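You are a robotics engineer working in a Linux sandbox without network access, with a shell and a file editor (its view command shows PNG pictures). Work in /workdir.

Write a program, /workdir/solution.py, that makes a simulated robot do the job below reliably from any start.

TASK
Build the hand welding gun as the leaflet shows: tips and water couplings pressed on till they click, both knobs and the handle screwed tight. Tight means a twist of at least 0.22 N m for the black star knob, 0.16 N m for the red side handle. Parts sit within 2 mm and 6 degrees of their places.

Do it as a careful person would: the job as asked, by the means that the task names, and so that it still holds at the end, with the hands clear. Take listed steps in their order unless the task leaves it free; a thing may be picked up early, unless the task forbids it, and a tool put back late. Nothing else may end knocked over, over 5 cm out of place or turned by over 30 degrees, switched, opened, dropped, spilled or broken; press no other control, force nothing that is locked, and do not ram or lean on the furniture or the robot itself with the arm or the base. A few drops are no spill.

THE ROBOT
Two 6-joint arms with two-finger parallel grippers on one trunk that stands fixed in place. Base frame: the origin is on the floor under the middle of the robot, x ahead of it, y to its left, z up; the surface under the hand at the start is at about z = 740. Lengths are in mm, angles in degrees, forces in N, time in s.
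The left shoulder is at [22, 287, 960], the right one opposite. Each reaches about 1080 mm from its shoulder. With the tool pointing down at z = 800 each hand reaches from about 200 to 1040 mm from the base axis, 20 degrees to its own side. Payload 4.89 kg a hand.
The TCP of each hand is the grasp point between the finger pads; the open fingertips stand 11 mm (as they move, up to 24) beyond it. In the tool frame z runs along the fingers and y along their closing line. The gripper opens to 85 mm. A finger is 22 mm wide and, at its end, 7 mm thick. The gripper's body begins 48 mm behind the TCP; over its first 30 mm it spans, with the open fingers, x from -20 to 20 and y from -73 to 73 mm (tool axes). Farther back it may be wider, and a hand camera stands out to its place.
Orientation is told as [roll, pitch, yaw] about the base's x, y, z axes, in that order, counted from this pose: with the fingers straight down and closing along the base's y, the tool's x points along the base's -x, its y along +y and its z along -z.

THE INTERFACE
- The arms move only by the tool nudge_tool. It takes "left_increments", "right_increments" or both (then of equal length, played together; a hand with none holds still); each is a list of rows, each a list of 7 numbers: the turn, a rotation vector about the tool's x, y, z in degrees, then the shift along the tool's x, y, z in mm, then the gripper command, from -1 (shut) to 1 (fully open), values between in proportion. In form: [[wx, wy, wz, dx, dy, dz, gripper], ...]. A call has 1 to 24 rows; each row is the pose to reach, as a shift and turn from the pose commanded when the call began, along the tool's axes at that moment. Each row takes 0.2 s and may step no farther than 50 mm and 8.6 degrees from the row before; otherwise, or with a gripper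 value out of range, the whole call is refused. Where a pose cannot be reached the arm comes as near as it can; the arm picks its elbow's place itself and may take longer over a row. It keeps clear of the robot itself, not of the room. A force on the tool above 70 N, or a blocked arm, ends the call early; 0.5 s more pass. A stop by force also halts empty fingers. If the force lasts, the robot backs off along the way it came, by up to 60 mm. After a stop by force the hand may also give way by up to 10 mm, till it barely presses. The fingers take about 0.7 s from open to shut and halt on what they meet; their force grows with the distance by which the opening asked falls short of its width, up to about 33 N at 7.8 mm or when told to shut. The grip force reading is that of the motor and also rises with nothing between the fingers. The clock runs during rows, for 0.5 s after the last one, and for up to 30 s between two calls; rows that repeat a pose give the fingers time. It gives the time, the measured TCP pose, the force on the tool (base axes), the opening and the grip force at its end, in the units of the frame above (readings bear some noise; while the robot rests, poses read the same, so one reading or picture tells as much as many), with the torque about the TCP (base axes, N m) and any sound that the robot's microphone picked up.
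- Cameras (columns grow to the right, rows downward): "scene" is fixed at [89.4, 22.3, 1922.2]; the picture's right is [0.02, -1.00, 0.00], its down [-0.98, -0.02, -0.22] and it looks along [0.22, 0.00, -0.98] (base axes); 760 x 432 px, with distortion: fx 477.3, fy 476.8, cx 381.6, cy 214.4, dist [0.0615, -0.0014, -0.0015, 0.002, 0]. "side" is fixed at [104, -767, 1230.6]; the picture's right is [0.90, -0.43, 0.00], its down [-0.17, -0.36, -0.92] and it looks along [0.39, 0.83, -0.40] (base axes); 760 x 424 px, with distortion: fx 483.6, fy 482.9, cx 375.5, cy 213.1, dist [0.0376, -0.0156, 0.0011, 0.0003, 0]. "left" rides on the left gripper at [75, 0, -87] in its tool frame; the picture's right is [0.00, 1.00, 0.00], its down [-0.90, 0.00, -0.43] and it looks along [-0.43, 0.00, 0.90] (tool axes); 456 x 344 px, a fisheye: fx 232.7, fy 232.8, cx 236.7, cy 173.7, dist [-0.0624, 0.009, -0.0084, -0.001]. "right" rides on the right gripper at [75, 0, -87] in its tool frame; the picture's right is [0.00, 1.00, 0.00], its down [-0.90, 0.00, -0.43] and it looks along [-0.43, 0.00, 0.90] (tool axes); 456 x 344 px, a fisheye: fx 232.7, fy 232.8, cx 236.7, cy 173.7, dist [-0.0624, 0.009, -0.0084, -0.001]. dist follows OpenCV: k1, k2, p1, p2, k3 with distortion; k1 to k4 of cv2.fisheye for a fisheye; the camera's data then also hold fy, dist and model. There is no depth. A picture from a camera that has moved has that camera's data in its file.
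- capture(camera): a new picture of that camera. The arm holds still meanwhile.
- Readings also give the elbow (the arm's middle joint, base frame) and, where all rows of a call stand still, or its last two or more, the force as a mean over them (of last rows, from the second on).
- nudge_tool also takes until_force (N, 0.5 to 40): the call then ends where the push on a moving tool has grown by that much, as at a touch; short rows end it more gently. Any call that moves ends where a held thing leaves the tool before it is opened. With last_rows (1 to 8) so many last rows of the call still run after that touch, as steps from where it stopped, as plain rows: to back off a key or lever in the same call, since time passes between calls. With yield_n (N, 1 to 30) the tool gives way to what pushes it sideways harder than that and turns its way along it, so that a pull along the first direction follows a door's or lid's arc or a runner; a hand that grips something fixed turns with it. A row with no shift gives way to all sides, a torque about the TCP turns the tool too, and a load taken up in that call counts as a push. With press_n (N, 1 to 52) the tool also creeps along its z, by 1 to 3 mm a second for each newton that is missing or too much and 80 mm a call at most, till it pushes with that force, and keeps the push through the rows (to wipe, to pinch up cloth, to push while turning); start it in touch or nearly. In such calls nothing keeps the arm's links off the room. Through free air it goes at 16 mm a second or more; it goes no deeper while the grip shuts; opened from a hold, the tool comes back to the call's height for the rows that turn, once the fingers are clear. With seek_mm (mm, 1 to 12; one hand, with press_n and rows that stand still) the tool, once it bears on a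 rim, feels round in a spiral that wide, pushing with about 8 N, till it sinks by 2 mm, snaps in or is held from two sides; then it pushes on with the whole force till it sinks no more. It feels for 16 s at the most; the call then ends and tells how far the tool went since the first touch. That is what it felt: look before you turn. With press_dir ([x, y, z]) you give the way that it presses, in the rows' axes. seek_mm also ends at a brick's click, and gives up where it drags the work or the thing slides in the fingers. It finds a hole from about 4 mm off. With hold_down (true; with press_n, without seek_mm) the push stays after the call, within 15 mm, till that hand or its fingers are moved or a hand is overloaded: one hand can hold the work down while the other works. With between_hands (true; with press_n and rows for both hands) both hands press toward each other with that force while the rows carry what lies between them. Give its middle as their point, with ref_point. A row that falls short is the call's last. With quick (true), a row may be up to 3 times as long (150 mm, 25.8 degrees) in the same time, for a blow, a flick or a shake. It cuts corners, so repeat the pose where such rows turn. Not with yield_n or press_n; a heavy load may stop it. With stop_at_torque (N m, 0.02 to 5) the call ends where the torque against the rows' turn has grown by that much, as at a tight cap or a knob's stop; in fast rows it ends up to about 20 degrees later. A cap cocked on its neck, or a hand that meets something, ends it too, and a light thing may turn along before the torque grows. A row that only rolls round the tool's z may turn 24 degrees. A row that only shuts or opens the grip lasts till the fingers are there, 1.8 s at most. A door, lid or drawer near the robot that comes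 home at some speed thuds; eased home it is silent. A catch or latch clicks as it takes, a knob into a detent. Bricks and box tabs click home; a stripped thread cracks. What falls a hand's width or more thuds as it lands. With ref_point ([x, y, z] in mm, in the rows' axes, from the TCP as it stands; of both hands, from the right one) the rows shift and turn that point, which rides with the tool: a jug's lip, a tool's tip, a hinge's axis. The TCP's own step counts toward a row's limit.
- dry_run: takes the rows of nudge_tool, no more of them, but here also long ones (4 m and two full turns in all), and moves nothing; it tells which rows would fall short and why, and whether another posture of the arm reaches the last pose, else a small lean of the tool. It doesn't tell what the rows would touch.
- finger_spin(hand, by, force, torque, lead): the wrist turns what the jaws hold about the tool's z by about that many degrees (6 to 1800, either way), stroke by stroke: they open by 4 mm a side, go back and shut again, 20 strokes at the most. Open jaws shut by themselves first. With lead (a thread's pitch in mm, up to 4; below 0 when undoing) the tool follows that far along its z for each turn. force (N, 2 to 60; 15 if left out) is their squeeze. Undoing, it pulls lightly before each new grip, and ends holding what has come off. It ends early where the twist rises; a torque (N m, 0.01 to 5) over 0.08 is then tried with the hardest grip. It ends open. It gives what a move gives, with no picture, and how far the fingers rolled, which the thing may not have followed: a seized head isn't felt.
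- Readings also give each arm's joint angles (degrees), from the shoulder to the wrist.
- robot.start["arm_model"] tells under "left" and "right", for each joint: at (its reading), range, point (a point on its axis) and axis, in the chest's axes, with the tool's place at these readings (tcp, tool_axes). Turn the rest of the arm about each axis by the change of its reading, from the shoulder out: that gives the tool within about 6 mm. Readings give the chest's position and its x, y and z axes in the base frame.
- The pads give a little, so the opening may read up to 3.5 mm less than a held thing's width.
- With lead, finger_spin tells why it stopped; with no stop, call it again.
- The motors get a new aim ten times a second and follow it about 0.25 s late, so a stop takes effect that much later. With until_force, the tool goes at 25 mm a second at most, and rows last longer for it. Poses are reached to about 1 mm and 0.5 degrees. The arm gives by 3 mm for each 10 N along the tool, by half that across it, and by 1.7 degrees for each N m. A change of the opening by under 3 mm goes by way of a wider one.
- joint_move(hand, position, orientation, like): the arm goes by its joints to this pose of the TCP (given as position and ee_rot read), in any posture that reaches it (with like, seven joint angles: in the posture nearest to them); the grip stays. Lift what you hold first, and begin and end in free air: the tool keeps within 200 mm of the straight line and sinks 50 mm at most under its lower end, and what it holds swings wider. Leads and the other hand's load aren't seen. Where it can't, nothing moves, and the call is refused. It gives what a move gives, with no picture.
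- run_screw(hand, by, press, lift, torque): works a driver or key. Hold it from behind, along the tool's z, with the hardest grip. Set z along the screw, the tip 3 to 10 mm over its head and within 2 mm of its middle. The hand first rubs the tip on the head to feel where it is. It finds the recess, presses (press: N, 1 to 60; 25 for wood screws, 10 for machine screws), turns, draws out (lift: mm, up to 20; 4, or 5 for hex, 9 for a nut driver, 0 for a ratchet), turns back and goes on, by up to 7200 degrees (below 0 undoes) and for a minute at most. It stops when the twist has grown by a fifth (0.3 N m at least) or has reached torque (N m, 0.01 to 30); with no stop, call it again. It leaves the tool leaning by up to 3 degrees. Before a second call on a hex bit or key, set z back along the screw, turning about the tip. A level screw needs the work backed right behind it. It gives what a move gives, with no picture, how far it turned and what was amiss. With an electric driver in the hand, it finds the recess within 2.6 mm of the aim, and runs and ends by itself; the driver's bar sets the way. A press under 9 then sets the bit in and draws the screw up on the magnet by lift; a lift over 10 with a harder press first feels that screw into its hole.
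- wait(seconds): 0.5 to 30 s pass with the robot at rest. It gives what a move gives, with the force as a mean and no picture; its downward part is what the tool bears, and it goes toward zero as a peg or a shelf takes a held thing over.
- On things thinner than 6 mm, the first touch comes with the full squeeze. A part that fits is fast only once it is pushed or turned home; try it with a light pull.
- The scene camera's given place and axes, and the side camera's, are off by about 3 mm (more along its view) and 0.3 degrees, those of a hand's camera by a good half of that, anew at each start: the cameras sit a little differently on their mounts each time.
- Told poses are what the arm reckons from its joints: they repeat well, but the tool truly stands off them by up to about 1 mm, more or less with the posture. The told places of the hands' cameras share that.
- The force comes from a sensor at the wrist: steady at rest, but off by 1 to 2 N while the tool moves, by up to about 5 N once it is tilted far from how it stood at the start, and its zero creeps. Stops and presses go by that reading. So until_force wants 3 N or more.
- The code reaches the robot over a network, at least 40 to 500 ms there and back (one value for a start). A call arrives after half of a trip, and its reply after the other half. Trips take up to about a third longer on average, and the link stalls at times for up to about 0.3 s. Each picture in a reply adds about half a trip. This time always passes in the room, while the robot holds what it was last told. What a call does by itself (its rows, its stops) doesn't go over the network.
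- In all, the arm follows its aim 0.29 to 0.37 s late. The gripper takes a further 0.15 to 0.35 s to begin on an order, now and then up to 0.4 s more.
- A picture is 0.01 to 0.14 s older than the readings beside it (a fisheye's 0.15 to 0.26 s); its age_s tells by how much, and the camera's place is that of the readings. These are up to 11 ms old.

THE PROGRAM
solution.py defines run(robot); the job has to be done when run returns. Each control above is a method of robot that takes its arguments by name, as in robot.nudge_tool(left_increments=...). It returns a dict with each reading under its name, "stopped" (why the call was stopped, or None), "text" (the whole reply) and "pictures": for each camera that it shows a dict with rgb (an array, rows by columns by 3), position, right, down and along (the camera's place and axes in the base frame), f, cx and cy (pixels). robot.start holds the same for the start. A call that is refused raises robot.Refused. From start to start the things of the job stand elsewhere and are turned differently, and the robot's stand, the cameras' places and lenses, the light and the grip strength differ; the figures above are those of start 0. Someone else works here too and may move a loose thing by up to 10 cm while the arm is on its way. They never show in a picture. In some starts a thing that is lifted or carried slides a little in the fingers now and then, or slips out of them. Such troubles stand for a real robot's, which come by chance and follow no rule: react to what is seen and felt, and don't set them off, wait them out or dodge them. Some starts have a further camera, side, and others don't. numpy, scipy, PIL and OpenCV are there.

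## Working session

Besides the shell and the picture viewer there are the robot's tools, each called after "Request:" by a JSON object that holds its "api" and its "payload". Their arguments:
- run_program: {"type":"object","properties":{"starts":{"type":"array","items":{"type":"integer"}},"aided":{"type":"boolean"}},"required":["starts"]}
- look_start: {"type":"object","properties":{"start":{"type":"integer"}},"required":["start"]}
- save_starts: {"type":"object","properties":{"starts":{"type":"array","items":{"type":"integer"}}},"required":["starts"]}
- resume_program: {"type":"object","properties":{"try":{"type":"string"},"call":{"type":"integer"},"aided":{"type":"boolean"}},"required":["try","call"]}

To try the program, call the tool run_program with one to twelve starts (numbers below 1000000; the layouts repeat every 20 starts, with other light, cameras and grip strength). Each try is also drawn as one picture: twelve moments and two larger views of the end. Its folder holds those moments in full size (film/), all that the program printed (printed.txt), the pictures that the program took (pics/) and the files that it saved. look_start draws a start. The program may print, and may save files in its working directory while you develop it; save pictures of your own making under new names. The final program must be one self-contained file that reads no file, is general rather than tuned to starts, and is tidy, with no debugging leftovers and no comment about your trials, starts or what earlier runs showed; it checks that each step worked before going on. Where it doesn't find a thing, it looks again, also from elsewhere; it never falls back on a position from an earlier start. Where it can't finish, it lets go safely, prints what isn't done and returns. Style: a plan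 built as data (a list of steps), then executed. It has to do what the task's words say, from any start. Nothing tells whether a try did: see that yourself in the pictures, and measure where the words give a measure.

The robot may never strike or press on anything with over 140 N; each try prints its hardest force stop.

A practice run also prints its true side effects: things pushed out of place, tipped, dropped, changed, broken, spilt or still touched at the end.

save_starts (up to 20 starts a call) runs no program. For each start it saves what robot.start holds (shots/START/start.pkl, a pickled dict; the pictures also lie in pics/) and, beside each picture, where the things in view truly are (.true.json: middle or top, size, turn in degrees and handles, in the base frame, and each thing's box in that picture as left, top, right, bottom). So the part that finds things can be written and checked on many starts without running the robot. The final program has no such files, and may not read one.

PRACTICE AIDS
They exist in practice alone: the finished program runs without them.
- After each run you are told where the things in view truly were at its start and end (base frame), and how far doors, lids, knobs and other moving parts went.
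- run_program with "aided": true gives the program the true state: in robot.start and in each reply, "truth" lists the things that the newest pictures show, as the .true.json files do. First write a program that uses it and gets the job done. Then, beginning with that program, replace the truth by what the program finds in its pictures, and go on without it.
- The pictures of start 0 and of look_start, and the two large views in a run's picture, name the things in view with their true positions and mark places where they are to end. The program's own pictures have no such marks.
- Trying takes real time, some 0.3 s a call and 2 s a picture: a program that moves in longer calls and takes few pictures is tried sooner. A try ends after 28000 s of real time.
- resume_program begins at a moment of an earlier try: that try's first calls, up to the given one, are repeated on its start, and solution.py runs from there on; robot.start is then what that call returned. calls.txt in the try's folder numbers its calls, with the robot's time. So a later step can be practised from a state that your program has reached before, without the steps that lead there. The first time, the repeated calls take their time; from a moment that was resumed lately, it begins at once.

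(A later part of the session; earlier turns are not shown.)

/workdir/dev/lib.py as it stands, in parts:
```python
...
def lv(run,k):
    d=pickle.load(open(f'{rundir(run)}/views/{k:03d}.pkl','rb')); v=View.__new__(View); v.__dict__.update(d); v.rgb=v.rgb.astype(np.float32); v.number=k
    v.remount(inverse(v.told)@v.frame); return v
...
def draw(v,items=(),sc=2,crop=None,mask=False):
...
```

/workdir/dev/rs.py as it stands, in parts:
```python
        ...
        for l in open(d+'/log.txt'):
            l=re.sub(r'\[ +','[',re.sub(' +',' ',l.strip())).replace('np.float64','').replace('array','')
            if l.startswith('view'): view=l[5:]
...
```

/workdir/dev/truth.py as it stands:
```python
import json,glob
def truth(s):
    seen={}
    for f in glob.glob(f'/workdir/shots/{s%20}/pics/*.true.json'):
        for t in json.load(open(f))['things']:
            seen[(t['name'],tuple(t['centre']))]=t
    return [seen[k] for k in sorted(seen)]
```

```bash
cd /workdir; grep -c "heard: snap" runs/032_*/log.txt; grep -n "heard" runs/032_start155/log.txt | cut -c1-250; for d in runs/032_* runs/029_* runs/024_*; do echo "$d: $(awk '/^== /{s=$0} /^landed|^pressed|^pushed|^sought|^squaring/{ if (s ~ /coupling/) printf "%s | ", $0 } /^held .* coupling/{printf "HELD %s %s | ", $2,$4}' $d/log.txt | sed 's/np.float64//g' | cut -c1-600)"; done
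```

```text
runs/032_start138/log.txt:4
runs/032_start148/log.txt:4
runs/032_start149/log.txt:4
runs/032_start150/log.txt:4
runs/032_start151/log.txt:4
runs/032_start152/log.txt:4
runs/032_start153/log.txt:4
runs/032_start154/log.txt:4
runs/032_start155/log.txt:3
runs/032_start157/log.txt:4
runs/032_start159/log.txt:4
runs/032_start163/log.txt:4
767:  #575 t=1546.2 l p=[713.7 101.2 811.3] r=[-0.1, -0.5, 179.7] F=[-10.8  -0.7   2. ] T=[0.05 0.11 0.04] w=15.6 g=26.8 heard: snap
859:  #659 t=1733.0 l p=[663.4 100.3 810.1] r=[1.4, -1.4, 0.5] F=[ 0.5 -0.4  0.2] T=[0.05 0.11 0.01] w=15.6 g=27.3 the left tool went since the first touch: [-6.3, -0.6, -0.1] heard: snap stopped in row 4 (left hand): it sank and bears again, or is h
995:  #761 t=2009.0 l p=[636.8 377.7 861.5] r=[0.0, -0.1, -44.8] F=[-2.  -1.2  8. ] T=[0.13 0.02 0.06] w=18.8 g=26.7 heard: snap
runs/032_start138: HELD red [-1.0, | landed [0.23 0.01 6.76] | pressed 12 [0.03 0.31 1.26] True | HELD blue [-1.0, | landed [0.23 0.15 5.86] | pressed 12 [0.23 0.05 1.26] True | 
runs/032_start148: HELD red [-1.0, | landed [-0.1   0.38  6.13] | pressed 12 [0.3  0.38 1.73] False | pressed 17 [ 0.3   0.48 -0.17] True | HELD blue [-1.0, | landed [0.4  0.19 6.51] | pressed 12 [0.4  0.19 0.91] True | 
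runs/032_start149: HELD red [-1.0, | landed [-0.64 -0.39  5.58] | pressed 12 [-0.54 -0.09  0.58] True | HELD blue [-1.0, | landed [0.72 0.13 6.17] | pressed 12 [0.92 0.33 1.07] True | 
runs/032_start150: HELD red [-1.0, | landed [ 0.66  0.59 10.48] | sought [-0.24  1.19  1.78] | HELD blue [-1.0, | landed [0.83 0.06 5.89] | pressed 12 [0.83 0.06 1.29] True | 
runs/032_start151: HELD red [-1.0, | landed [-0.17 -0.17  4.62] | pressed 12 [-0.07 -0.07  0.22] True | HELD blue [-1.0, | landed [ 0.44 -0.85  4.62] | pressed 12 [ 0.64 -0.65  0.02] True | 
runs/032_start152: HELD red [-1.0, | landed [ 0.09 -0.2   4.31] | pressed 12 [-0.01 -0.1   0.31] True | HELD blue [-1.0, | landed [ 0.81 -0.69  4.81] | pressed 12 [ 0.51 -0.59  0.41] True | 
runs/032_start153: HELD red [-1.0, | landed [-0.6   0.12  6.28] | pressed 12 [-0.6   0.02  1.78] True | HELD blue [-1.0, | landed [-1.08  0.5   7.08] | pressed 12 [-1.08  0.4   1.38] True | 
runs/032_start154: HELD red [-1.0, | landed [-0.14  0.68  3.85] | pressed 12 [ 0.06  0.68 -0.25] True | HELD blue [-1.0, | landed [0.49 1.05 5.15] | pressed 12 [0.49 0.85 0.35] True | 
runs/032_start155: HELD red [-0.0, | HELD red [-0.7071, | landed [ 0.85 -0.25  1.48] | pressed 12 [ 0.85 -0.15  1.28] False | pressed 17 [ 0.85 -0.15  1.08] False | pressed 23 [ 1.15 -0.05  0.58] False | pressed 30 [ 0.95  0.15 -1.82] False | pushed 20 [  1.1    2.1  -15.21] False | pushed 30 [  1.4    3.2  -16.81] False | pushed 40 [  1.4    4.4  -18.81] False | squaring ((0.021696815179297106), 34.7, 179.92772819358552) | HELD blue [-1.0, | landed [-0.19 -0.03  5.53] | pressed 12 [ 0.01 -0.23  0.53] True | 
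runs/032_start157: HELD red [-1.0, | landed [ 0.26 -0.47  6.  ] | pressed 12 [ 0.56 -0.27  0.8 ] True | HELD blue [-1.0, | landed [ 0.15 -0.33  4.32] | pressed 12 [ 0.35 -0.53  0.52] True | 
runs/032_start159: HELD red [-1.0, | landed [-0.47  0.02  4.3 ] | pressed 12 [-0.17 -0.08  0.5 ] True | HELD blue [-1.0, | landed [ 1.02 -0.25  6.4 ] | pressed 12 [ 0.82 -0.35  2.4 ] False | pressed 17 [ 1.12 -0.25 -0.  ] True | 
runs/032_start163: HELD red [-1.0, | landed [0.82 0.19 4.87] | pressed 12 [ 0.52  0.09 -0.23] True | HELD blue [-1.0, | landed [0.68 0.43 4.97] | pressed 12 [0.58 0.33 0.17] True | 
runs/029_start124: HELD red [-1.0, | landed [-0.01  0.47  6.17] | pressed 12 [ 0.19 -0.03  2.67] False | pressed 17 [0.29 0.27 0.17] True | HELD blue [-1.0, | landed [0.71 0.8  6.88] | pressed 12 [0.51 0.7  3.18] False | pressed 17 [0.51 0.5  0.18] True | 
runs/029_start125: HELD red [-1.0, | landed [-0.12  0.48  4.25] | pressed 12 [-0.12  0.48  0.25] True | HELD blue [-1.0, | landed [ 0.21  0.06 10.34] | sought [-0.29  0.06  0.34] | 
runs/029_start126: HELD red [-1.0, | landed [-0.03 -0.39  5.71] | pressed 12 [0.17 0.11 0.11] True | HELD blue [-1.0, | landed [-0.08 -0.09  5.71] | pressed 12 [-0.08  0.21  0.21] True | 
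runs/029_start127: HELD red [-1.0, | landed [ 0.2  -0.22  4.38] | pressed 12 [ 0.2  -0.22  0.28] True | HELD blue [-0.866, | landed [ 1.1   0.17 10.08] | sought [1.8  2.07 3.48] | pressed 12 [1.7  1.97 2.78] False | pressed 17 [ 1.8   1.87 -1.52] True | squaring ((1.9485985680282332), 34.7, -45.036507570342515) | 
runs/029_start128: HELD red [-1.0, | landed [0.   0.66 4.67] | pressed 12 [ 0.2   0.46 -0.03] True | HELD blue [-1.0, | landed [0.28 0.08 7.1 ] | pressed 12 [0.48 0.18 4.9 ] False | pressed 17 [0.28 0.18 1.7 ] False | pressed 23 [0.18 0.28 0.  ] True | 
runs/029_start129: HELD red [-1.0, | landed [-0.01  0.25  5.5 ] | pressed 12 [-0.01  0.05 -0.2 ] True | HELD blue [-1.0, | landed [0.61 0.15 4.7 ] | pressed 12 [ 0.51  0.25 -0.2 ] True | 
runs/029_start130: HELD red [-1.0, | HELD red [-1.0, | landed [ 0.26 -0.12  5.27] | pressed 12 [ 0.26 -0.12  2.07] True | HELD blue [-1.0, | landed [0.2  0.09 6.47] | pressed 12 [-0.1  -0.01  2.77] False | pressed 17 [ 0.3  -0.21  0.37] True | 
runs/029_start131: HELD red [-1.0, | landed [0.02 0.21 7.35] | pressed 12 [-0.18  0.21  3.25] False | pressed 17 [0.02 0.21 0.85] True | HELD blue [-1.0, | landed [ 0.64 -0.48  6.55] | pressed 12 [ 0.74 -0.18  3.45] False | pressed 17 [ 0.64 -0.28  0.95] True | 
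runs/029_start132: HELD red [-1.0, | landed [ 0.77 -0.45  2.99] | pressed 12 [ 0.97 -0.55 -0.61] True | HELD blue [-1.0, | landed [ 0.16 -0.32  3.38] | pressed 12 [ 0.76 -0.62 -0.42] True | 
runs/029_start133: HELD red [-1.0, | landed [-0.67  0.42  6.06] | pressed 12 [-0.27 -0.08  2.16] False | pressed 17 [-0.07  0.22  0.66] True | HELD blue [-1.0, | landed [-0.04 -0.32  8.51] | sought [ 0.36 -0.52  0.91] | 
runs/029_start134: HELD red [-1.0, | landed [0.18 0.48 6.06] | pressed 12 [0.38 0.08 1.46] True | HELD blue [-1.0, | landed [ 0.93 -0.15 10.26] | sought [ 0.03 -1.65  3.36] | pressed 12 [ 0.03 -1.45  0.26] True | 
runs/029_start135: 
runs/024_start100: HELD red [-1.0, | landed [-0.41  0.04  7.06] | pressed 12 [-0.21  0.04  3.16] False | pressed 17 [-0.31 -0.26  0.66] True | HELD blue [-1.0, | landed [0.59 0.17 6.07] | pressed 12 [ 0.29 -0.03  1.17] True | 
runs/024_start101: HELD red [-1.0, | landed [ 0.11 -0.14 10.06] | sought [-1.39  0.26  4.06] | pressed 12 [-1.29  0.06  1.26] True | HELD blue [-1.0, | landed [-0.42 -0.29  6.96] | pressed 12 [-0.22 -0.19  2.86] False | pressed 17 [-0.22 -0.29  1.16] True | 
runs/024_start102: HELD red [-1.0, | landed [0.32 0.11 6.8 ] | pressed 12 [ 0.62 -0.29  4.1 ] False | pressed 17 [ 0.22 -0.29  0.4 ] True | HELD blue [-1.0, | landed [-0.3  -0.65  6.6 ] | pressed 12 [-0.5  -0.55  3.6 ] False | pressed 17 [-0.1  -0.55  0.8 ] True | 
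runs/024_start103: HELD red [-1.0, | landed [0.32 0.36 6.64] | pressed 12 [0.42 0.46 3.54] False | pressed 17 [ 0.22  0.26 -0.06] True | HELD blue [-1.0, | landed [-0.25 -0.08  4.75] | pressed 12 [-0.25 -0.08  0.05] True | 
runs/024_start104: HELD red [-1.0, | landed [ 0.26 -0.58  6.59] | pressed 12 [ 0.26 -0.58  2.39] False | pressed 17 [ 0.06 -0.48  0.09] True | HELD blue [-1.0, | landed [ 0.7  -0.35  9.39] | sought [ 0.3  -2.35  1.09] | 
runs/024_start105: HELD red [-1.0, | landed [ 0.08 -0.46  5.46] | pressed 12 [ 0.08 -0.26  0.56] True | HELD blue [-1.0, | landed [0.22 0.13 6.16] | pressed 12 [0.12 0.23 1.06] True | 
runs/024_start106: HELD red [-1.0, | landed [0.62 0.21 5.82] | pressed 12 [0.42 0.21 0.72] True | HELD blue [-1.0, | HELD blue [-0.0, | HELD blue [-0.866, | landed [-0.7   0.07  6.82] | pressed 12 [-0.8   0.07  2.02] True | 
runs/024_start107: HELD red [-1.0, | landed [0.4  0.55 6.23] | pressed 12 [0.4  0.25 1.13] True | HELD blue [-0.866, | HELD blue [-0.866, | landed [0.37 0.22 6.05] | pressed 12 [0.27 0.52 1.35] True | 
runs/024_start108: HELD red [-1.0, | landed [0.11 0.17 6.59] | pressed 12 [ 0.11 -0.13  2.69] False | pressed 17 [ 0.31 -0.13  0.29] True | HELD blue [-1.0, | landed [0.26 0.25 8.3 ] | sought [-0.04 -0.55  3.6 ] | pressed 12 [ 0.06 -0.65  1.7 ] True | 
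runs/024_start109: HELD red [-1.0, | landed [-0.03  0.3   6.2 ] | pressed 12 [0.47 0.3  1.5 ] True | HELD blue [-1.0, | landed [0.11 0.19 5.5 ] | pressed 12 [0.21 0.29 0.8 ] True | 
runs/024_start110: HELD red [-1.0, | landed [-0.05  0.04  7.05] | pressed 12 [-0.05 -0.16  2.65] False | pressed 17 [-0.05 -0.06  1.05] True | HELD blue [-1.0, | landed [0.2  0.2  7.05] | pressed 12 [0.2  0.1  2.45] True | 
runs/024_start111: HELD red [-1.0, | landed [0.55 0.19 6.98] | pressed 12 [0.45 0.09 2.48] False | pressed 17 [ 0.45 -0.01  0.68] True | HELD blue [-1.0, | landed [ 0.29 -0.2   6.79] | pressed 12 [ 0.29 -0.1   2.49] False | pressed 17 [ 0.19 -0.2   0.69] True | 
```

```bash
cd /workdir/dev; cat src/f_arm.py; python3 rr.py 032 | cut -c1-220
```

```text
##### 032_start138
[short arm ] wL1/0 c(0,z1.0,m0.43) H !v41:stopped in row 8 (left hand): held thing l; F v44(374,593,z1.0,m0.30) wL1/0 c(0,z1.0,m0.45) H
[clevis pin] wL0/0 c(11,z1.0,m0.20) !v58:no way to take hold; wL0/0 c(2,z1.0,m0.23) H
[clevis pin] detour inf True; wL16/45 c(1,z-1.0,m0.13) !v65:pin was missed by fingers; F v68(270,-109,z-1.0,m0.16) detour inf True; wL17/45 c(9,z1.0,m0.19) !v73:pin was missed by fingers; F v76(270,-110,z-1.0,m0.18) deto
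[tip on the] wL3/0 c(2,z0.0,m0.08) H !v222:stopped in row 5 (left hand): held thing l; F v225(283,137,z0.0,m0.23) wR3/0 c(0,z0.0,m0.18) H

##### 032_start148

##### 032_start149
[clevis pin] wL0/0 c(1,z-1.0,m0.17) !v59:no way to take hold; wL0/0 c(1,z1.0,m0.19) H
[clevis pin] detour inf True; wL19/45 c(0,z-1.0,m0.12) !v66:pin was missed by fingers; !v66:robot refused: row 1 steps farther than a ; F v93(777,-157,z1.0,m0.21) wL6/15 c(2,z1.0,m0.27) H

##### 032_start150

##### 032_start151
[long arm o] uncovering tip; wL0/0 c() wL1/0 c(0,z0.0,m0.22) H c(0,z0.0,m0.29) wL0/0 c(0,z1.0,m0.34) H

##### 032_start152
[collar on ] F v135(306,-503,z0.0,m0.11) detour 17.18 False; wR17/60 c(94,z0.0,m0.11) !v139:steel collar is not where it was; F v226(341,153,z1.0,m0.33) wL0/0 c(1,z1.0,m0.39) H

##### 032_start153

##### 032_start154

##### 032_start155
[red coupli] detour inf True; wL0/0 c(0,z0.0,m0.25) H c(1,z0.0,m0.24) detour 18.35 False; wL18/45 c(0,z0.0,m0.16) H pushed 20 [ 1.1 2.1 -1; pushed 30 [ 1.4 3.2 -1; pushed 40 [ 1.4 4.4 -1;

##### 032_start157
[clevis pin] wL0/0 c(11,z1.0,m0.20) !v62:no way to take hold; detour inf True; OOR wL27/60 c(1,z-1.0,m0.15) !v64:pin was missed by fingers; F v67(343,-248,z-1.0,m0.16) detour inf True; wL27/60 c(14,z1.0,m0.15) !v72:pin w
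[collar on ] F v152(345,-248,z1.0,m0.30) wL1/0 c(2,z1.0,m0.35) H !v155:steel collar has left fingers; F v158(357,-259,z1.0,m0.28) wL1/0 c(2,z1.0,m0.38) H
[side handl] detour inf True; wL3/15 c(1,z1.0,m0.28) H c(1,z1.0,m0.24) wL0/0 c(0,z1.0,m0.23) H

##### 032_start159
[shunt on i] uncovering steel colla; wL3/0 c(1,z1.0,m0.29) H c(1,z1.0,m0.32) wL1/0 c(0,z1.0,m0.40) H

##### 032_start163cat: src/f_arm.py: No such file or directory
```

```bash
cd /workdir/dev; cat e13.py; cat ../src/f_arm.py; python3 sv.py 032:155 3 1.3 229 230 231 232 233 238
```

```text
def run(robot):
    fitter, undone = Fitter(robot, PLAN), list(PLAN)
    try:
        fitter.survey([task.kind for task in PLAN])
        pivot=tuple(np.round((apply(fitter.jig.frame,(*PIVOT,0))[:2]-(45,20))/50).astype(int))
        k=int(abs(robot.start['left_position'][0]*10))%8
        false={0:TIP,1:SPACER,2:PIN}.get(k)
        collars=[t for t in fitter.loose if t.kind is COLLAR]
        if false and collars and any(t.kind is false for t in fitter.loose):
            x=collars[-1]; y=[t for t in fitter.loose if t.kind is false][-1]
            fitter.loose.remove(x); fitter.loose.remove(y)
            fitter.loose.append(Thing(false,false.poses_at(x.middle,false.rests[0])[0]))
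            print('collar mislabelled as',false.name)
        while undone:
            log("==", undone[0].name)
            fitter.carry_out(undone[0])
            undone.pop(0)
        print("The gun is built.")
    except Trouble as trouble:
        print(f"Stopped: {trouble}. Not done: " + "; ".join(task.name for task in undone))
    finally:
        fitter.wind_up()


# ------------------------------------------------------------------ one arm

POINTING_DOWN = np.diag([-1.0, 1.0, -1.0])
FULLY_OPEN = 85.0
CAMERA = (75, 0, -87)               # in the tool's frame

# swing and twist are the turns of the first and the last joint; wrist holds the middles of the wrist's
# three joints; strain tells how near the arm is to its limits.
Posture = namedtuple("Posture", "swing twist wrist strain")


class Trouble(Exception):
    """A step did not go as it should."""

    weight = 1          # how many of a step's tries it uses up


class Missing(Trouble):
    """A search of the whole bench has not turned a part up."""

    weight = 5


def hand_at(position, yaw=0.0, pitch=0.0):
    """A tool pose; with a positive pitch the camera swings down toward the bench."""
    return pose(position, turn((0, 0, yaw)) @ turn((0, pitch, 0)) @ POINTING_DOWN)


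def lean_of(tool):
    """How far the fingers are from pointing straight down."""
    return np.degrees(np.arccos(np.clip(-tool[..., 2, 2], -1, 1)))


class Arm:
    def __init__(self, robot, side):
        self.robot, self.side = robot, side
        self.mount = np.eye(4)          # correction of the camera's told place
        self.jig = None                 # the jig's pose as this arm reckons it
        self.asked = FULLY_OPEN         # opening last asked for
        self._take(robot.start)
        self.aim, self.arrivals = self.tool, 6      # the commanded pose; readings it rests on
        self._measure(robot.start)

    def _measure(self, start):
        """Takes the lengths of the links from the robot's model of itself."""
        model = start["arm_model"][self.side]
        chest = pose(start["chest position"], np.array(start["chest axes"], float).T)
        used = [k for k, axis in enumerate(model["axis"]) if np.any(axis)]
        axes = unit(np.array(model["axis"], float)[used] @ chest[:3, :3].T)
        self.base, shoulder, elbow, wrist, knuckle, flange = apply(chest, np.array(model["point"], float)[used])
        hinge, down = axes[1], self.tool[:3, 2]
        link = unit(np.cross(hinge, down))
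        self.offset = (knuckle - self.base) @ hinge
        self.handedness = np.sign(np.cross(flange - self.base, hinge)[2])
        self.link, self.hand = (flange - knuckle) @ link, (self.position - knuckle) @ down
        self.stretch = sum(np.linalg.norm(np.cross(b - a, hinge)) for a, b in ((shoulder, elbow), (elbow, wrist)))
        self.roll = bearing(link @ self.tool[:3, :3]) - model["at"][-1] * axes[-1, 2]

    def _take(self, reply):
        side = self.side
        rotation = Rotation.from_euler("xyz", reply[side + "_ee_rot"], degrees=True).as_matrix()
        self.tool = pose(reply[side + "_position"], rotation @ POINTING_DOWN)
        self.opening = float(reply[side + "_gripper_width"])
        self.stopped, self.text = reply.get("stopped"), reply.get("text", "")

    def _order(self, control, **arguments):
        try:
            self._take(control(**arguments))
        except self.robot.Refused as refusal:
            raise Trouble(f"the robot refused: {refusal}") from refusal

    @property
    def position(self):
        return self.tool[:3, 3].copy()

    def solve(self, target):
        """The posture that reaches a tool pose; None if the pose is too far, too near or twisted too much."""
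        down = target[:3, 2]
        heel = target[:3, 3] - self.hand * down
        out = heel - self.base
        radius = np.hypot(out[0], out[1])
        room = max(radius - 274, min(radius - 241, out[0] + 0.7 * abs(out[1]) - 297))      # from the arm's pedestal
        if room < 0:
            return None
        swing = np.radians(bearing(out)) + self.handedness * np.arccos(self.offset / radius)
        hinge = np.array([np.cos(swing), np.sin(swing), 0])
        link = unit(np.array([hinge[1] * down[2], -hinge[0] * down[2], hinge[0] * down[1] - hinge[1] * down[0]]))
        knuckle = heel - self.link * link
        wrist = knuckle - self.offset * hinge
        twist = wrap(bearing(link @ target[:3, :3]) - self.roll)
        extent = np.linalg.norm(wrist - self.base) / self.stretch
        if extent > 0.985 or abs(twist) > 166:
            return None
        to_other = np.linalg.norm(heel[:2] - self.base[:2] * (1, -1))
        folded = -np.sign(self.offset) * down @ hinge
        excesses = ((10 - room) / 3, (300 - to_other) / 10, 80 * (extent - 0.94), 30 * (folded - 0.77),
                    (150 - knuckle[0]) / 40)
        strain = (twist / 170) ** 4 + sum(max(excess, 0) for excess in excesses)
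        return Posture(np.degrees(swing), twist, np.array([wrist, knuckle, heel]), strain)

    def nearest(self, target):
        """A tool pose within reach, moved toward the arm's base or away from it if need be; or None."""
        outward = unit((target[:3, 3] - self.base) * (1, 1, 0))
        return next(filter(self.solve, (shifted(target, by * outward) for by in (0, -30, 30, -60, 60, -90, 90))), None)

    def way_to(self, target, start=None, stride=35.0, twist=7.5):
        """Poses that lead to target: straight, but round the arm's own base and within the wrist's range."""
        start = self.aim if start is None else start
        spin = yaw_of(target @ inverse(start))
        first, last = self.solve(start), self.solve(target)
        if first and last:
            spin += 360 * round((wrap(last.swing - first.swing) + last.twist - first.twist - spin) / 360)
        lean = turn_of(turn((0, 0, -spin)) @ target[:3, :3] @ start[:3, :3].T)
        line = np.linspace(start[:3, 3], target[:3, 3], 200)
        out = (line - self.base) * (1, 1, 0)
        radii = np.linalg.norm(out, axis=1, keepdims=True)
        line += unit(out) * np.maximum(min(340, radii[0, 0], radii[-1, 0]) - radii, 0)
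        lengths = np.r_[0, np.cumsum(np.linalg.norm(np.diff(line, axis=0), axis=1) + 1e-9)]
        count = int(max(lengths[-1] / stride, (abs(spin) + np.linalg.norm(lean)) / twist)) + 1
        return [pose([np.interp(t * lengths[-1], lengths, line[:, k]) for k in range(3)],
                     turn((0, 0, t * spin)) @ turn(t * lean) @ start[:3, :3]) for t in np.arange(1, count + 1) / count]

    def _rows(self, poses):
        rows, last = [], np.zeros(3)
        for relative in (inverse(self.aim) @ p for p in poses):
            short = turn_of(relative)
            last = min(short, short - 360 * unit(short), key=lambda vector: np.linalg.norm(vector - last))
            rows.append([*map(float, last), *map(float, relative[:3, 3]), 2 * self.asked / FULLY_OPEN - 1])
        return {self.side + "_increments": rows}

    def would_reach(self, poses):
        """Asks the robot whether the arm can pass through these poses."""
        path = [self.aim]
        for target in poses:
            path += self.way_to(target, path[-1], stride=400, twist=90)
        try:
            text = self.robot.dry_run(**self._rows(path[1:]))["text"]
            if "would fall short" in text: log("dry", len(path) - 1, text[:170])
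            return "would fall short" not in text
        except self.robot.Refused:
            return True

    def _arrived(self, goal):
        """Keeps track of the commanded pose, which is lost whenever a move ends somewhere else."""
        miss = None if goal is None else np.r_[self.position - goal[:3, 3], turn_of(self.tool @ inverse(goal))]
        if miss is None or np.abs(miss).max() > 1.5:
            self.aim, self.arrivals = self.tool, 0
        else:
            self.arrivals = min(self.arrivals + 1, 6)
            miss /= self.arrivals
            self.aim = pose(goal[:3, 3] + miss[:3], turn(miss[3:]) @ goal[:3, :3])

    def play(self, poses, opening=None, **options):
        """Runs through a list of tool poses; only a move that feels its way may be stopped."""
        if opening is not None:
            self.asked = float(np.clip(opening, 0, FULLY_OPEN))
        for first in range(0, len(poses), 24):
            stretch = poses[first:first + 24]
            moves = any(not np.allclose(p, self.aim) for p in stretch)
            self._order(self.robot.nudge_tool, **self._rows(stretch), **options)
            if self.stopped or "press_n" in options:
                self._arrived(None)
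            elif moves:
                self._arrived(stretch[-1])
            if self.stopped and (not options or "left the tool" in self.stopped):
                raise Trouble(self.stopped)
            if self.stopped:
                break

    def move(self, target, opening=None, stride=35.0, **options):
        self.play(self.way_to(target, stride=stride) + [target], opening, **options)

    def grip(self, opening):
        self.play([self.aim], opening)

    def feel(self, target, force=4.5, early=np.inf):
        """Moves toward target until something is touched; tells whether that was, twice, over early mm short of it."""
        direction = unit(target[:3, 3] - self.position)
        for _ in range(2):
            self.move(target, stride=4.5, until_force=force)
            if (target[:3, 3] - self.position) @ direction <= early:
                return False
        return True

    def press(self, direction, force, rows=4, **options):
        self.play([self.aim] * rows, press_n=force, press_dir=list(map(float, direction @ self.aim[:3, :3])), **options)

    def spin(self, **options):
        """Turns what the fingers hold, stroke by stroke; tells how far they rolled."""
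        self._order(self.robot.finger_spin, hand=self.side, **options)
        self._arrived(None)
        self.asked = self.opening if options["by"] > 0 else 0.0
        return sum(map(float, re.findall(r"fingers rolled: -?([\d.]+)", self.text)))

    def heard(self, *sounds):
        return any(sound in line for line in self.text.splitlines() if line.startswith("heard") for sound in sounds)

    def look(self):
        picture = self.robot.capture(camera=self.side)["pictures"][self.side]
        return View(picture, self.side, self.tool, self.opening, self.mount)
```

View /workdir/t.png

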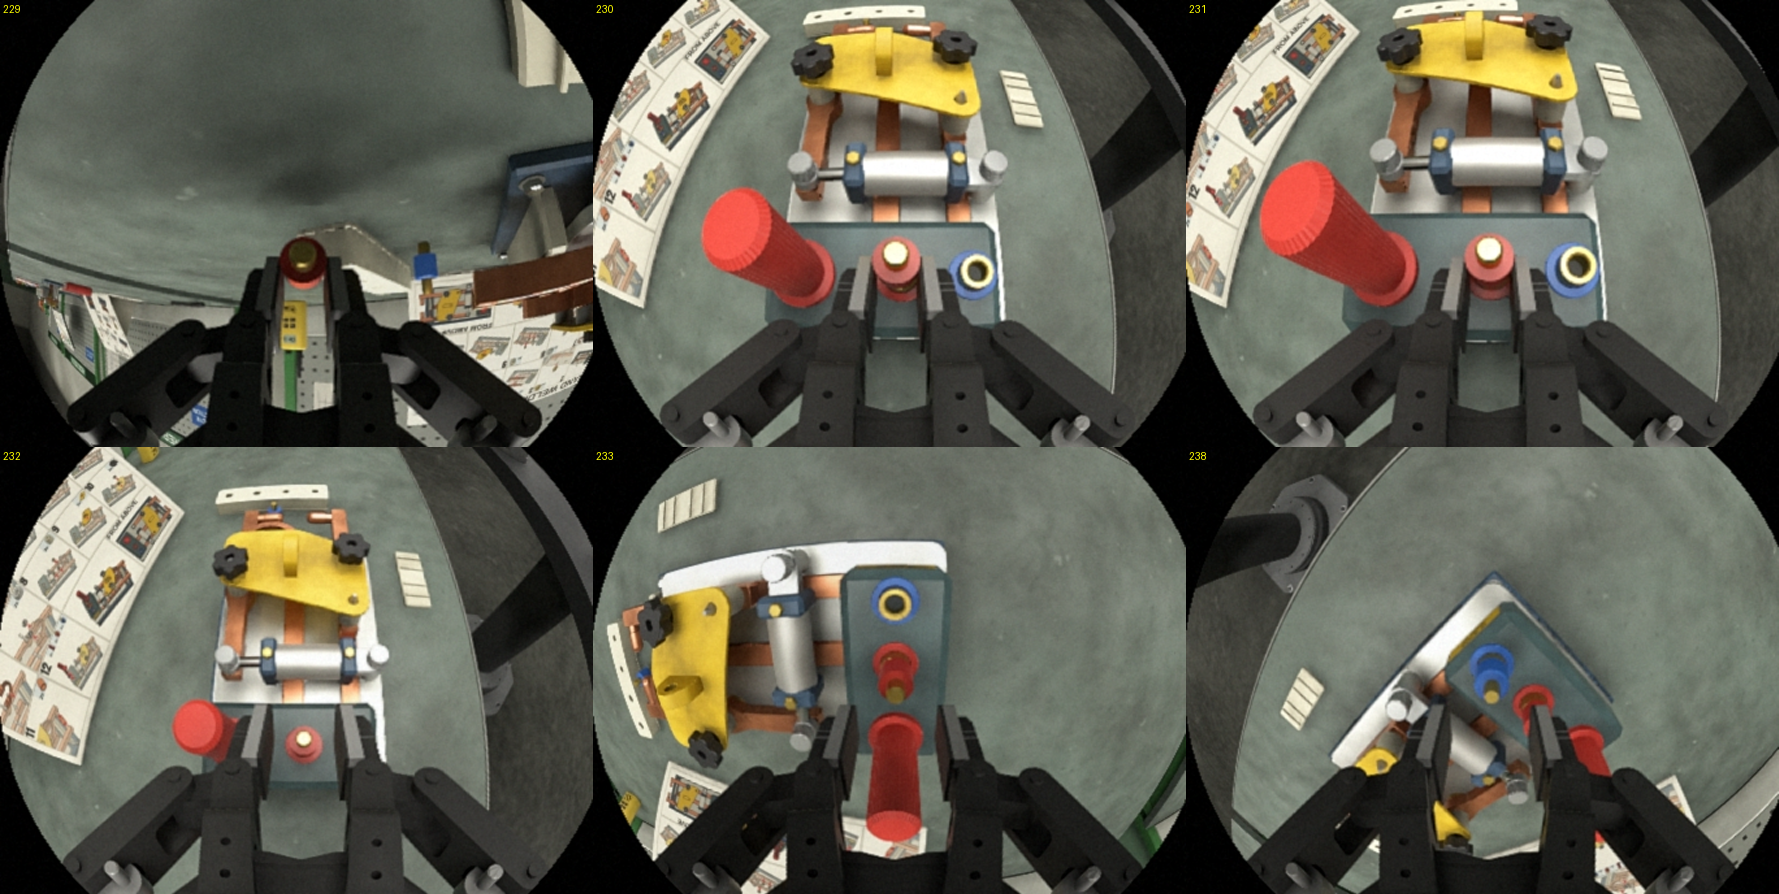

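```bash
cd /workdir/dev; cat sv.py; cat pv.py; grep -n "COUPLING\|coupling" ../src/*.py | cut -c1-220; ls ../runs/032_start155 ../runs/032_start155/film; sed -n '/^def fit/,/^def /p' ../src/d_vision.py
```

```text
from lib import *
# sv.py run cols scale k...
run,cols,sc=sys.argv[1],int(sys.argv[2]),float(sys.argv[3]); ks=[]
for a in sys.argv[4:]:
    ks+=list(range(int(a.split('-')[0]),int(a.split('-')[1])+1)) if '-' in a else [int(a)]
ks=[k for k in ks if k<nviews(run)]
show([draw(lv(run,k),sc=sc) for k in ks],cols,labels=ks)
from lib import *
import json,os
from PIL import Image
CAMAX=np.array([[0,1,0],[-0.903,0,-0.4296],[-0.4296,0,0.903]]).T
def pviews(run,most=9999):
    d=rundir(run)+'/pics'; out=[]
    for f in sorted(glob.glob(d+'/*.json')):
        n,side=os.path.basename(f)[:-5].split('_')
        if side not in('left','right') or n=='000': continue
        if len(out)>=most: break
        c=json.load(open(f)); c['rgb']=np.array(Image.open(f[:-5]+'.png').convert('RGB'))
        ax=Rotation.from_matrix(np.array([c['right'],c['down'],c['along']]).T).as_matrix()
        R=ax@Rotation.from_matrix(CAMAX).as_matrix().T
        tool=pose(np.array(c['position'])-R@np.array(CAMERA,float),R)
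        v=View(c,side,tool,85.,np.eye(4)); v.number=int(n); out.append(v)
    return out
PARTS=[t.kind for t in PLAN]
def replay_survey(run,V=None):
    V=V or pviews(run)
    hi=list(itertools.takewhile(lambda v:v.tool[2,3]>1000,V)); rest=V[len(hi):]
    lo=list(itertools.takewhile(lambda v:abs(v.tool[2,3]-890)<25,rest))[:12]
    bench={s:bench_colour([v for v in hi[:18] if v.side==s]) for s in('left','right')}
    jig=find(hi,bench,(200,-600),(1000,800),[JIG],[])[0]; G=jig.frame
    for s in('right','left'):
        vs=[v for v in lo if v.side==s][:6]
        if len(vs)<4: continue
        n,sup=adjust(JIG.shape,vs,lambda view,n: inverse(view.told@step(n[:6]))@jig.frame@step(n[6:]),(2,2,2,.2,.2,.2,5,5,1,0,0,3),12)
        for v in V:
            if v.side==s: v.remount(step(n[:6]))
        G=jig.frame@step(n[6:])
    known=[Thing(JIG,G),Thing(BACKDROP,G)]; c=apply(G,[(-700,-295,0),(640,425,0)])[:,:2]
    return V,hi,bench,known,c.min(0),c.max(0)
../src/c_models.py:203:def coupling_shape(colour):
../src/cc_kinds.py:90:RED_COUPLING, BLUE_COUPLING = (
../src/cc_kinds.py:91:    Kind(colour + " coupling", coupling_shape(colour), 0, [0, 90], [0, 90], [((0, 0, 21), 18.7, (6, 4))])
../src/i_work.py:444:        if task.kind in (RED_COUPLING, BLUE_COUPLING) and lean_of(way.put.tool) > 20:
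../src/y_steps.py:29:    Step("red coupling", RED_COUPLING, flat(*SOCKET_RED, 81.5), "click"),
../src/y_steps.py:30:    Step("blue coupling", BLUE_COUPLING, flat(*SOCKET_BLUE, 81.5), "click"),
../runs/032_start155:
calls.txt
film
film.png
log.txt
pics
printed.txt
solution.py
views

../runs/032_start155/film:
00_0s.png
01_57s.png
02_106s.png
03_181s.png
04_301s.png
05_464s.png
06_645s.png
07_899s.png
08_1109s.png
09_1403s.png
10_1677s.png
11_2024s.png
def fit(shape, guess, views, sigma, widest, about, blockers=()):
    """The pose near guess that suits the pictures best, and its support; sigma is in about's axes."""
    relative = inverse(about) @ guess
    numbers, support = adjust(shape, views, lambda view, n: inverse(view.frame) @ about @ step(n) @ relative,
                              sigma, widest, blockers)
    return about @ step(numbers) @ relative, support
```

```bash
cd /workdir; sed -n '715,745p' runs/032_start155/calls.txt | cut -c1-400
```

```text
715 1928.0 s nudge_tool
716 1933.0 s nudge_tool
717 1933.3 s capture
718 1935.1 s nudge_tool
719 1937.2 s nudge_tool
720 1938.6 s nudge_tool
721 1940.0 s nudge_tool
722 1941.4 s nudge_tool
723 1942.8 s nudge_tool
724 1943.2 s capture
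725 1945.6 s nudge_tool
726 1948.0 s nudge_tool
727 1949.9 s nudge_tool
728 1951.3 s nudge_tool
729 1952.7 s nudge_tool
730 1954.1 s nudge_tool
731 1955.5 s nudge_tool
732 1957.8 s nudge_tool
733 1959.6 s nudge_tool
734 1961.6 s nudge_tool
735 1962.0 s capture
736 1962.9 s dry_run
737 1969.1 s nudge_tool
738 1971.7 s nudge_tool
739 1973.5 s nudge_tool
740 1974.9 s nudge_tool
741 1977.4 s nudge_tool
742 1979.4 s nudge_tool
743 1979.8 s capture
744 1982.2 s dry_run
745 1982.5 s dry_run
```

```bash
cd /workdir/dev; sed -n '195,215p' ../src/c_models.py; sed -n '60,100p' ../src/cc_kinds.py; cat ../src/y_steps.py; grep -n "SOCKET" ../src/c_models.py; cat lib.py | head -60; sed -n '/^def holds_of/,/^class /p' ../src/g_plan.py
```

```text
    """Axis z, from the mouth to the nose."""
    s = Shape("dull copper")
    s.post(0, 0, 7.9, 0, 17.7, "s", samples=8)
    s.ring((0, 0, 0), 6.2)
    s.dome(7.9, 17.7, 22.9)
    return s


def coupling_shape(colour):
    s = Shape(colour)
    s.post(0, 0, 9.35, 11, 28, "se", samples=6)
    s.colour = "shiny brass"
    s.post(0, 0, 4.85, 0, 11)
    s.post(0, 0, 4, 28, 41)
    s.ring((0, 0, 41), 3.5, count=16)
    return s


def handle_shape():
    s = Shape("red")
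    s.post(0, 0, 18.8, 0, 6, "se", samples=0)


JIG = Kind("jig", jig_shape())
BACKDROP = Kind("backdrop", backdrop_shape())
LEAFLET = Kind("leaflet", leaflet_shape())
RACK = Kind("rack", rack_shape(), 180)
TRAY = Kind("tray", tray_shape(), 180)
BUSH = Kind("flanged bush", bush_shape(), 0, [0, 111, 180], [0, 21, 36, 111, 135],
            [((0, 0, 14), 17.7, (6, 4)), ((0, 0, 3), 29.8, (7, 4))])
LONG_ARM = Kind("long arm", long_arm_shape(), grips=[((x, 0, 10), 17.7, (7, 4)) for x in (34, 42)],
                ends=[((x, 0, 10), 17.7, (6, 3)) for x in (-50, 90, -85)])
SHORT_ARM = Kind("short arm", short_arm_shape(), grips=[((x, 0, 10), 17.7, (7, 4)) for x in (25, 15, 35)],
                 ends=[((x, 0, 10), 17.7, (6, 3)) for x in (-25, 75, -58)])
CYLINDER = Kind("air cylinder", cylinder_shape(), 360, [0, 90, -90], [0, 25, -25, 90, -90],
                [((x, 0, 17), 30.5, (9, 5)) for x in (-6, -13, 1)]
                + [((-6, 0, 17), 30.5, (7, 4), (roll, 0, 0)) for roll in (70, -70, 90, -90)],
                [((x, 0, 17), 21, (6, 3)) for x in (-65, 65)])
PIN = Kind("clevis pin", pin_shape(), 0, [0, 90, 180], [90, 105, 120],
           [((0, 0, 30), 17.8, (5, 3.5)), ((0, 0, 12), 7.7, (6, 3.5))])
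SHUNT = Kind("shunt", shunt_shape(), grips=[((4, 0, 9), 76.8, (6, 4)), ((4, 28.5, 9), 19.6, (6, 4)),
                                            ((4, -28.5, 9), 19.6, (6, 4))])
COLLAR = Kind("steel collar", tube_shape(9.9, 11.8, "steel"), 0, [0, 90], [0, 15, 30, 90],
              [((0, 0, z), 19.6, (4.5, 3)) for z in (7.5, 9)])
SPACER = Kind("nylon spacer", tube_shape(10.9, 26, "cream"), 0, [0, 90], [0, 15, 90], [((0, 0, 16), 21.8, (7, 4))])
PLATE = Kind("side plate", plate_shape(), grips=[((9, 0, 22), 12, (12, 6))])
KNOB = Kind("star knob", knob_shape(), 60, [0, 50, 90, 180], [0, 15, 50, 90, 105],
            [((0, 0, 14), 32.2, (7, 4)), ((0, 0, 14), 35.6, (7, 4), (0, 0, 30))])
TIP = Kind("tip", tip_shape(), 0, [90, 0, 180], [90, 75], [((0, 0, 12), 15.8, (5, 3))])
HANDLE = Kind("side handle", handle_shape(), 0, [0, 93.4], [0, 93.4], [((0, 0, 68), 28.6, (12, 6))],
              [((0, 0, z), 28.6, (8, 4)) for z in (22, 45, 82)])
RED_COUPLING, BLUE_COUPLING = (
    Kind(colour + " coupling", coupling_shape(colour), 0, [0, 90], [0, 90], [((0, 0, 21), 18.7, (6, 4))])
    for colour in ("red", "blue"))


class Thing:
    def __init__(self, kind, frame):
        self.kind, self.frame = kind, frame
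        self.merit = 0.0            # how well the pictures bore it out when it was found

    @property


# ------------------------------------------------------------------ the plan

# seat: the part's pose in the gun's frame; means: how it is made fast; twist: for screws, in N m;
# slide: how far it may be left to slide home by itself when the fingers cannot follow it.
Step = namedtuple("Step", "name kind seat means twist slide", defaults=("lay", 0.0, 0.0))
SIDEWAYS = step((0, 0, 0, 0, 90, 0))

PLAN = [
    Step("bush on the pivot", BUSH, flat(*PIVOT, DECK), slide=10),
    Step("long arm on the bush", LONG_ARM, flat(*PIVOT, 41.3)),
    Step("short arm on its two studs", SHORT_ARM, flat(*STUD_THREADED, 41)),
    Step("air cylinder between post and long arm", CYLINDER, flat(-83, -65, 45.5, 90)),
    Step("clevis pin through the rear lug", PIN, flat(*POST, 45), slide=9),
    Step("clevis pin through the rod's eye", PIN, flat(*ARM_EYE, 45), slide=9),
    Step("shunt on its two studs", SHUNT, flat(41, -28.5, 57.3)),
    Step("collar on the long arm's stud", COLLAR, flat(*STUD_ARM, 71.5), slide=3),
    Step("collar on the bus bar's stud", COLLAR, flat(*STUD_BUS, 71.5), slide=3),
    Step("spacer on the pivot", SPACER, flat(*PIVOT, 57.3), slide=10),
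    Step("spacer on the plain stud", SPACER, flat(*STUD_PLAIN, 57.3), slide=10),
    Step("spacer on the threaded stud", SPACER, flat(*STUD_THREADED, 57.3), slide=10),
    Step("side plate on the spacers", PLATE, flat(0, -55, 83.5)),
    Step("knob on the pivot", KNOB, flat(*PIVOT, 88), "screw", 0.22),
    Step("knob on the threaded stud", KNOB, flat(*STUD_THREADED, 88), "screw", 0.22),
    Step("tip on the long arm", TIP, flat(STUB_X, -SHOULDER, 49.4, -90) @ SIDEWAYS, "click"),
    Step("tip on the short arm", TIP, flat(STUB_X, STUD_THREADED[1] + SHOULDER, 49.4, 90) @ SIDEWAYS, "click"),
    Step("side handle", HANDLE, flat(*STUD_HANDLE, 82), "screw", 0.16),
    Step("red coupling", RED_COUPLING, flat(*SOCKET_RED, 81.5), "click"),
    Step("blue coupling", BLUE_COUPLING, flat(*SOCKET_BLUE, 81.5), "click"),
]
10:SOCKET_BLUE, SOCKET_RED, STUD_HANDLE = (-157, -107), (-157, -67), (-157, -12)
40:    for socket, colour in ((SOCKET_BLUE, "blue"), (SOCKET_RED, "red")):
import sys,glob,pickle,time
sys.path.insert(0,'/workdir/dev')
for _f in sorted(glob.glob('/workdir/src/[a-y]*.py')): exec(compile(open(_f).read(),_f,'exec'))
from sheet import sheet
from truth import truth
np.set_printoptions(precision=2,suppress=True,linewidth=200)
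def rundir(n):
    r,_,s=str(n).partition(':'); return sorted(glob.glob(f'/workdir/runs/{int(r):03d}_start{s or "*"}'))[0]
def lv(run,k):
    d=pickle.load(open(f'{rundir(run)}/views/{k:03d}.pkl','rb')); v=View.__new__(View); v.__dict__.update(d); v.rgb=v.rgb.astype(np.float32); v.number=k
    v.remount(inverse(v.told)@v.frame); return v
def nviews(run): return len(glob.glob(f'{rundir(run)}/views/*.pkl'))
def old(c,opening=85.):
    tool=pose(c['pose'][0],c['pose'][1]); return View(c,tool,opening,np.eye(4))
def draw(v,items=(),sc=2,crop=None,mask=False):
    im=cv2.resize(v.rgb.astype(np.uint8),None,fx=sc,fy=sc,interpolation=cv2.INTER_CUBIC); allp=[]
    if mask:
        cs,_=cv2.findContours(cv2.resize(v.clear,None,fx=sc,fy=sc,interpolation=cv2.INTER_NEAREST),cv2.RETR_LIST,cv2.CHAIN_APPROX_NONE); cv2.drawContours(im,cs,-1,(255,0,255),1)
    for shape,P,*col in items:
        _,px,_=visible_edges(shape,v,inverse(v.frame)@P,()); allp.append(px)
        for p in px: cv2.circle(im,tuple(np.round((p+.5)*sc*8-4).astype(int)),8,col[0] if col else (0,255,0),-1,cv2.LINE_AA,3)
    if crop is not None and len(allp[0]):
        lo=np.maximum(allp[0].min(0)-crop,0)*sc; hi=(allp[0].max(0)+crop)*sc; im=im[int(lo[1]):int(hi[1]),int(lo[0]):int(hi[0])]
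    return im
def show(ims,cols,size=None,labels=None,out='/workdir/t.png'):
    if size: ims=[cv2.resize(i,None,fx=min(size[0]/i.shape[1],size[1]/i.shape[0]),fy=min(size[0]/i.shape[1],size[1]/i.shape[0]),interpolation=cv2.INTER_AREA) for i in ims]
    sheet(ims,cols,out,labels)
def holds_of(kind, with_ends=False):
    holds, attitudes = [], [like for rest in kind.rests for like in kind.alike(rest)[:6]]
    for rank, grip in enumerate(kind.grips + with_ends * kind.ends):
        for pitch, flip, offset, depth in itertools.product(
                range(-180, 180, 15), (0, 180)[:1 + (kind.period == 360)], (0, 3, -3, 6, -6, 8, -8), grip.depths):
            frame = (step((*grip.point, *grip.turned)) @ hand_at((0, 0, 0), flip, pitch)
                     @ pose((offset, 0, depth - reach_of_fingers(grip.width))))
            if any(lean_of(like @ frame) < STEEPEST for like in attitudes):
                skin = apply(frame, closing_skin(grip.width + 5, min(grip.width + 16, FULLY_OPEN)))
                if kind.shape.distance(skin[np.linalg.norm(skin - kind.middle, axis=1) < kind.radius + 45]).min() > 0.5:
                    cost = (2.5 if grip in kind.ends else rank / 2) + (depth < grip.depths[0]) + offset ** 2 / 24
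                    holds.append(Hold(cost, frame, grip.width))
    return holds


def least_costs(holds, frames, drop=0.0):
    """The least that each hold's lean costs on a part in one of some poses; endless if the bench is in the way."""
    tools = np.array(frames)[:, None] @ np.array([hold.frame for hold in holds])
    corners = np.array([gripper_corners(hold.width) for hold in holds])
    lowest = np.einsum("fhj,hcj->fhc", tools[..., 2, :3], corners).min(-1) + tools[..., 2, 3]
    return np.where(lowest + drop < TABLE + CLEARANCE, np.inf, lean_cost(tools)).min(0)


def lean_cost(tools):
    lean = lean_of(tools)
    return np.where(lean < STEEPEST, 1.5 * (lean / 15) ** 1.3, np.inf)


def cost_of(option):
    return option.cost if option else np.inf


def is_like(posture, other):
    """Whether a posture is next to another, or near it and yet more strained."""
    return np.linalg.norm(posture.wrist[-1] - other.wrist[-1]) < (60 if posture.strain > other.strain > 1 else 15)


class Planner:
```

```bash
cd /workdir/dev; cat > z155.py <<'E'
from lib import *
from PIL import Image
import cv2
ims=[]
for run,k,box in (('032:155',233,(190,70,290,200)),('032:155',238,(190,120,310,240)),('032:155',237,(170,120,310,260)),('032:155',231,(190,160,330,260)),('032:155',230,(190,160,330,260))):
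    im=np.array(draw(lv(run,k),sc=1))
    c=im[box[1]:box[3],box[0]:box[2]]
    c=cv2.resize(c,None,fx=5,fy=5,interpolation=cv2.INTER_CUBIC)
    p=np.zeros((700,700,3),np.uint8); p[:c.shape[0],:c.shape[1]]=c[:700,:700]
    ims.append(p)
ims.append(np.zeros((700,700,3),np.uint8))
Image.fromarray(np.vstack([np.hstack(ims[:3]),np.hstack(ims[3:])])).save('/workdir/t.png')
E
python3 z155.py
```

```text
(no output)
```

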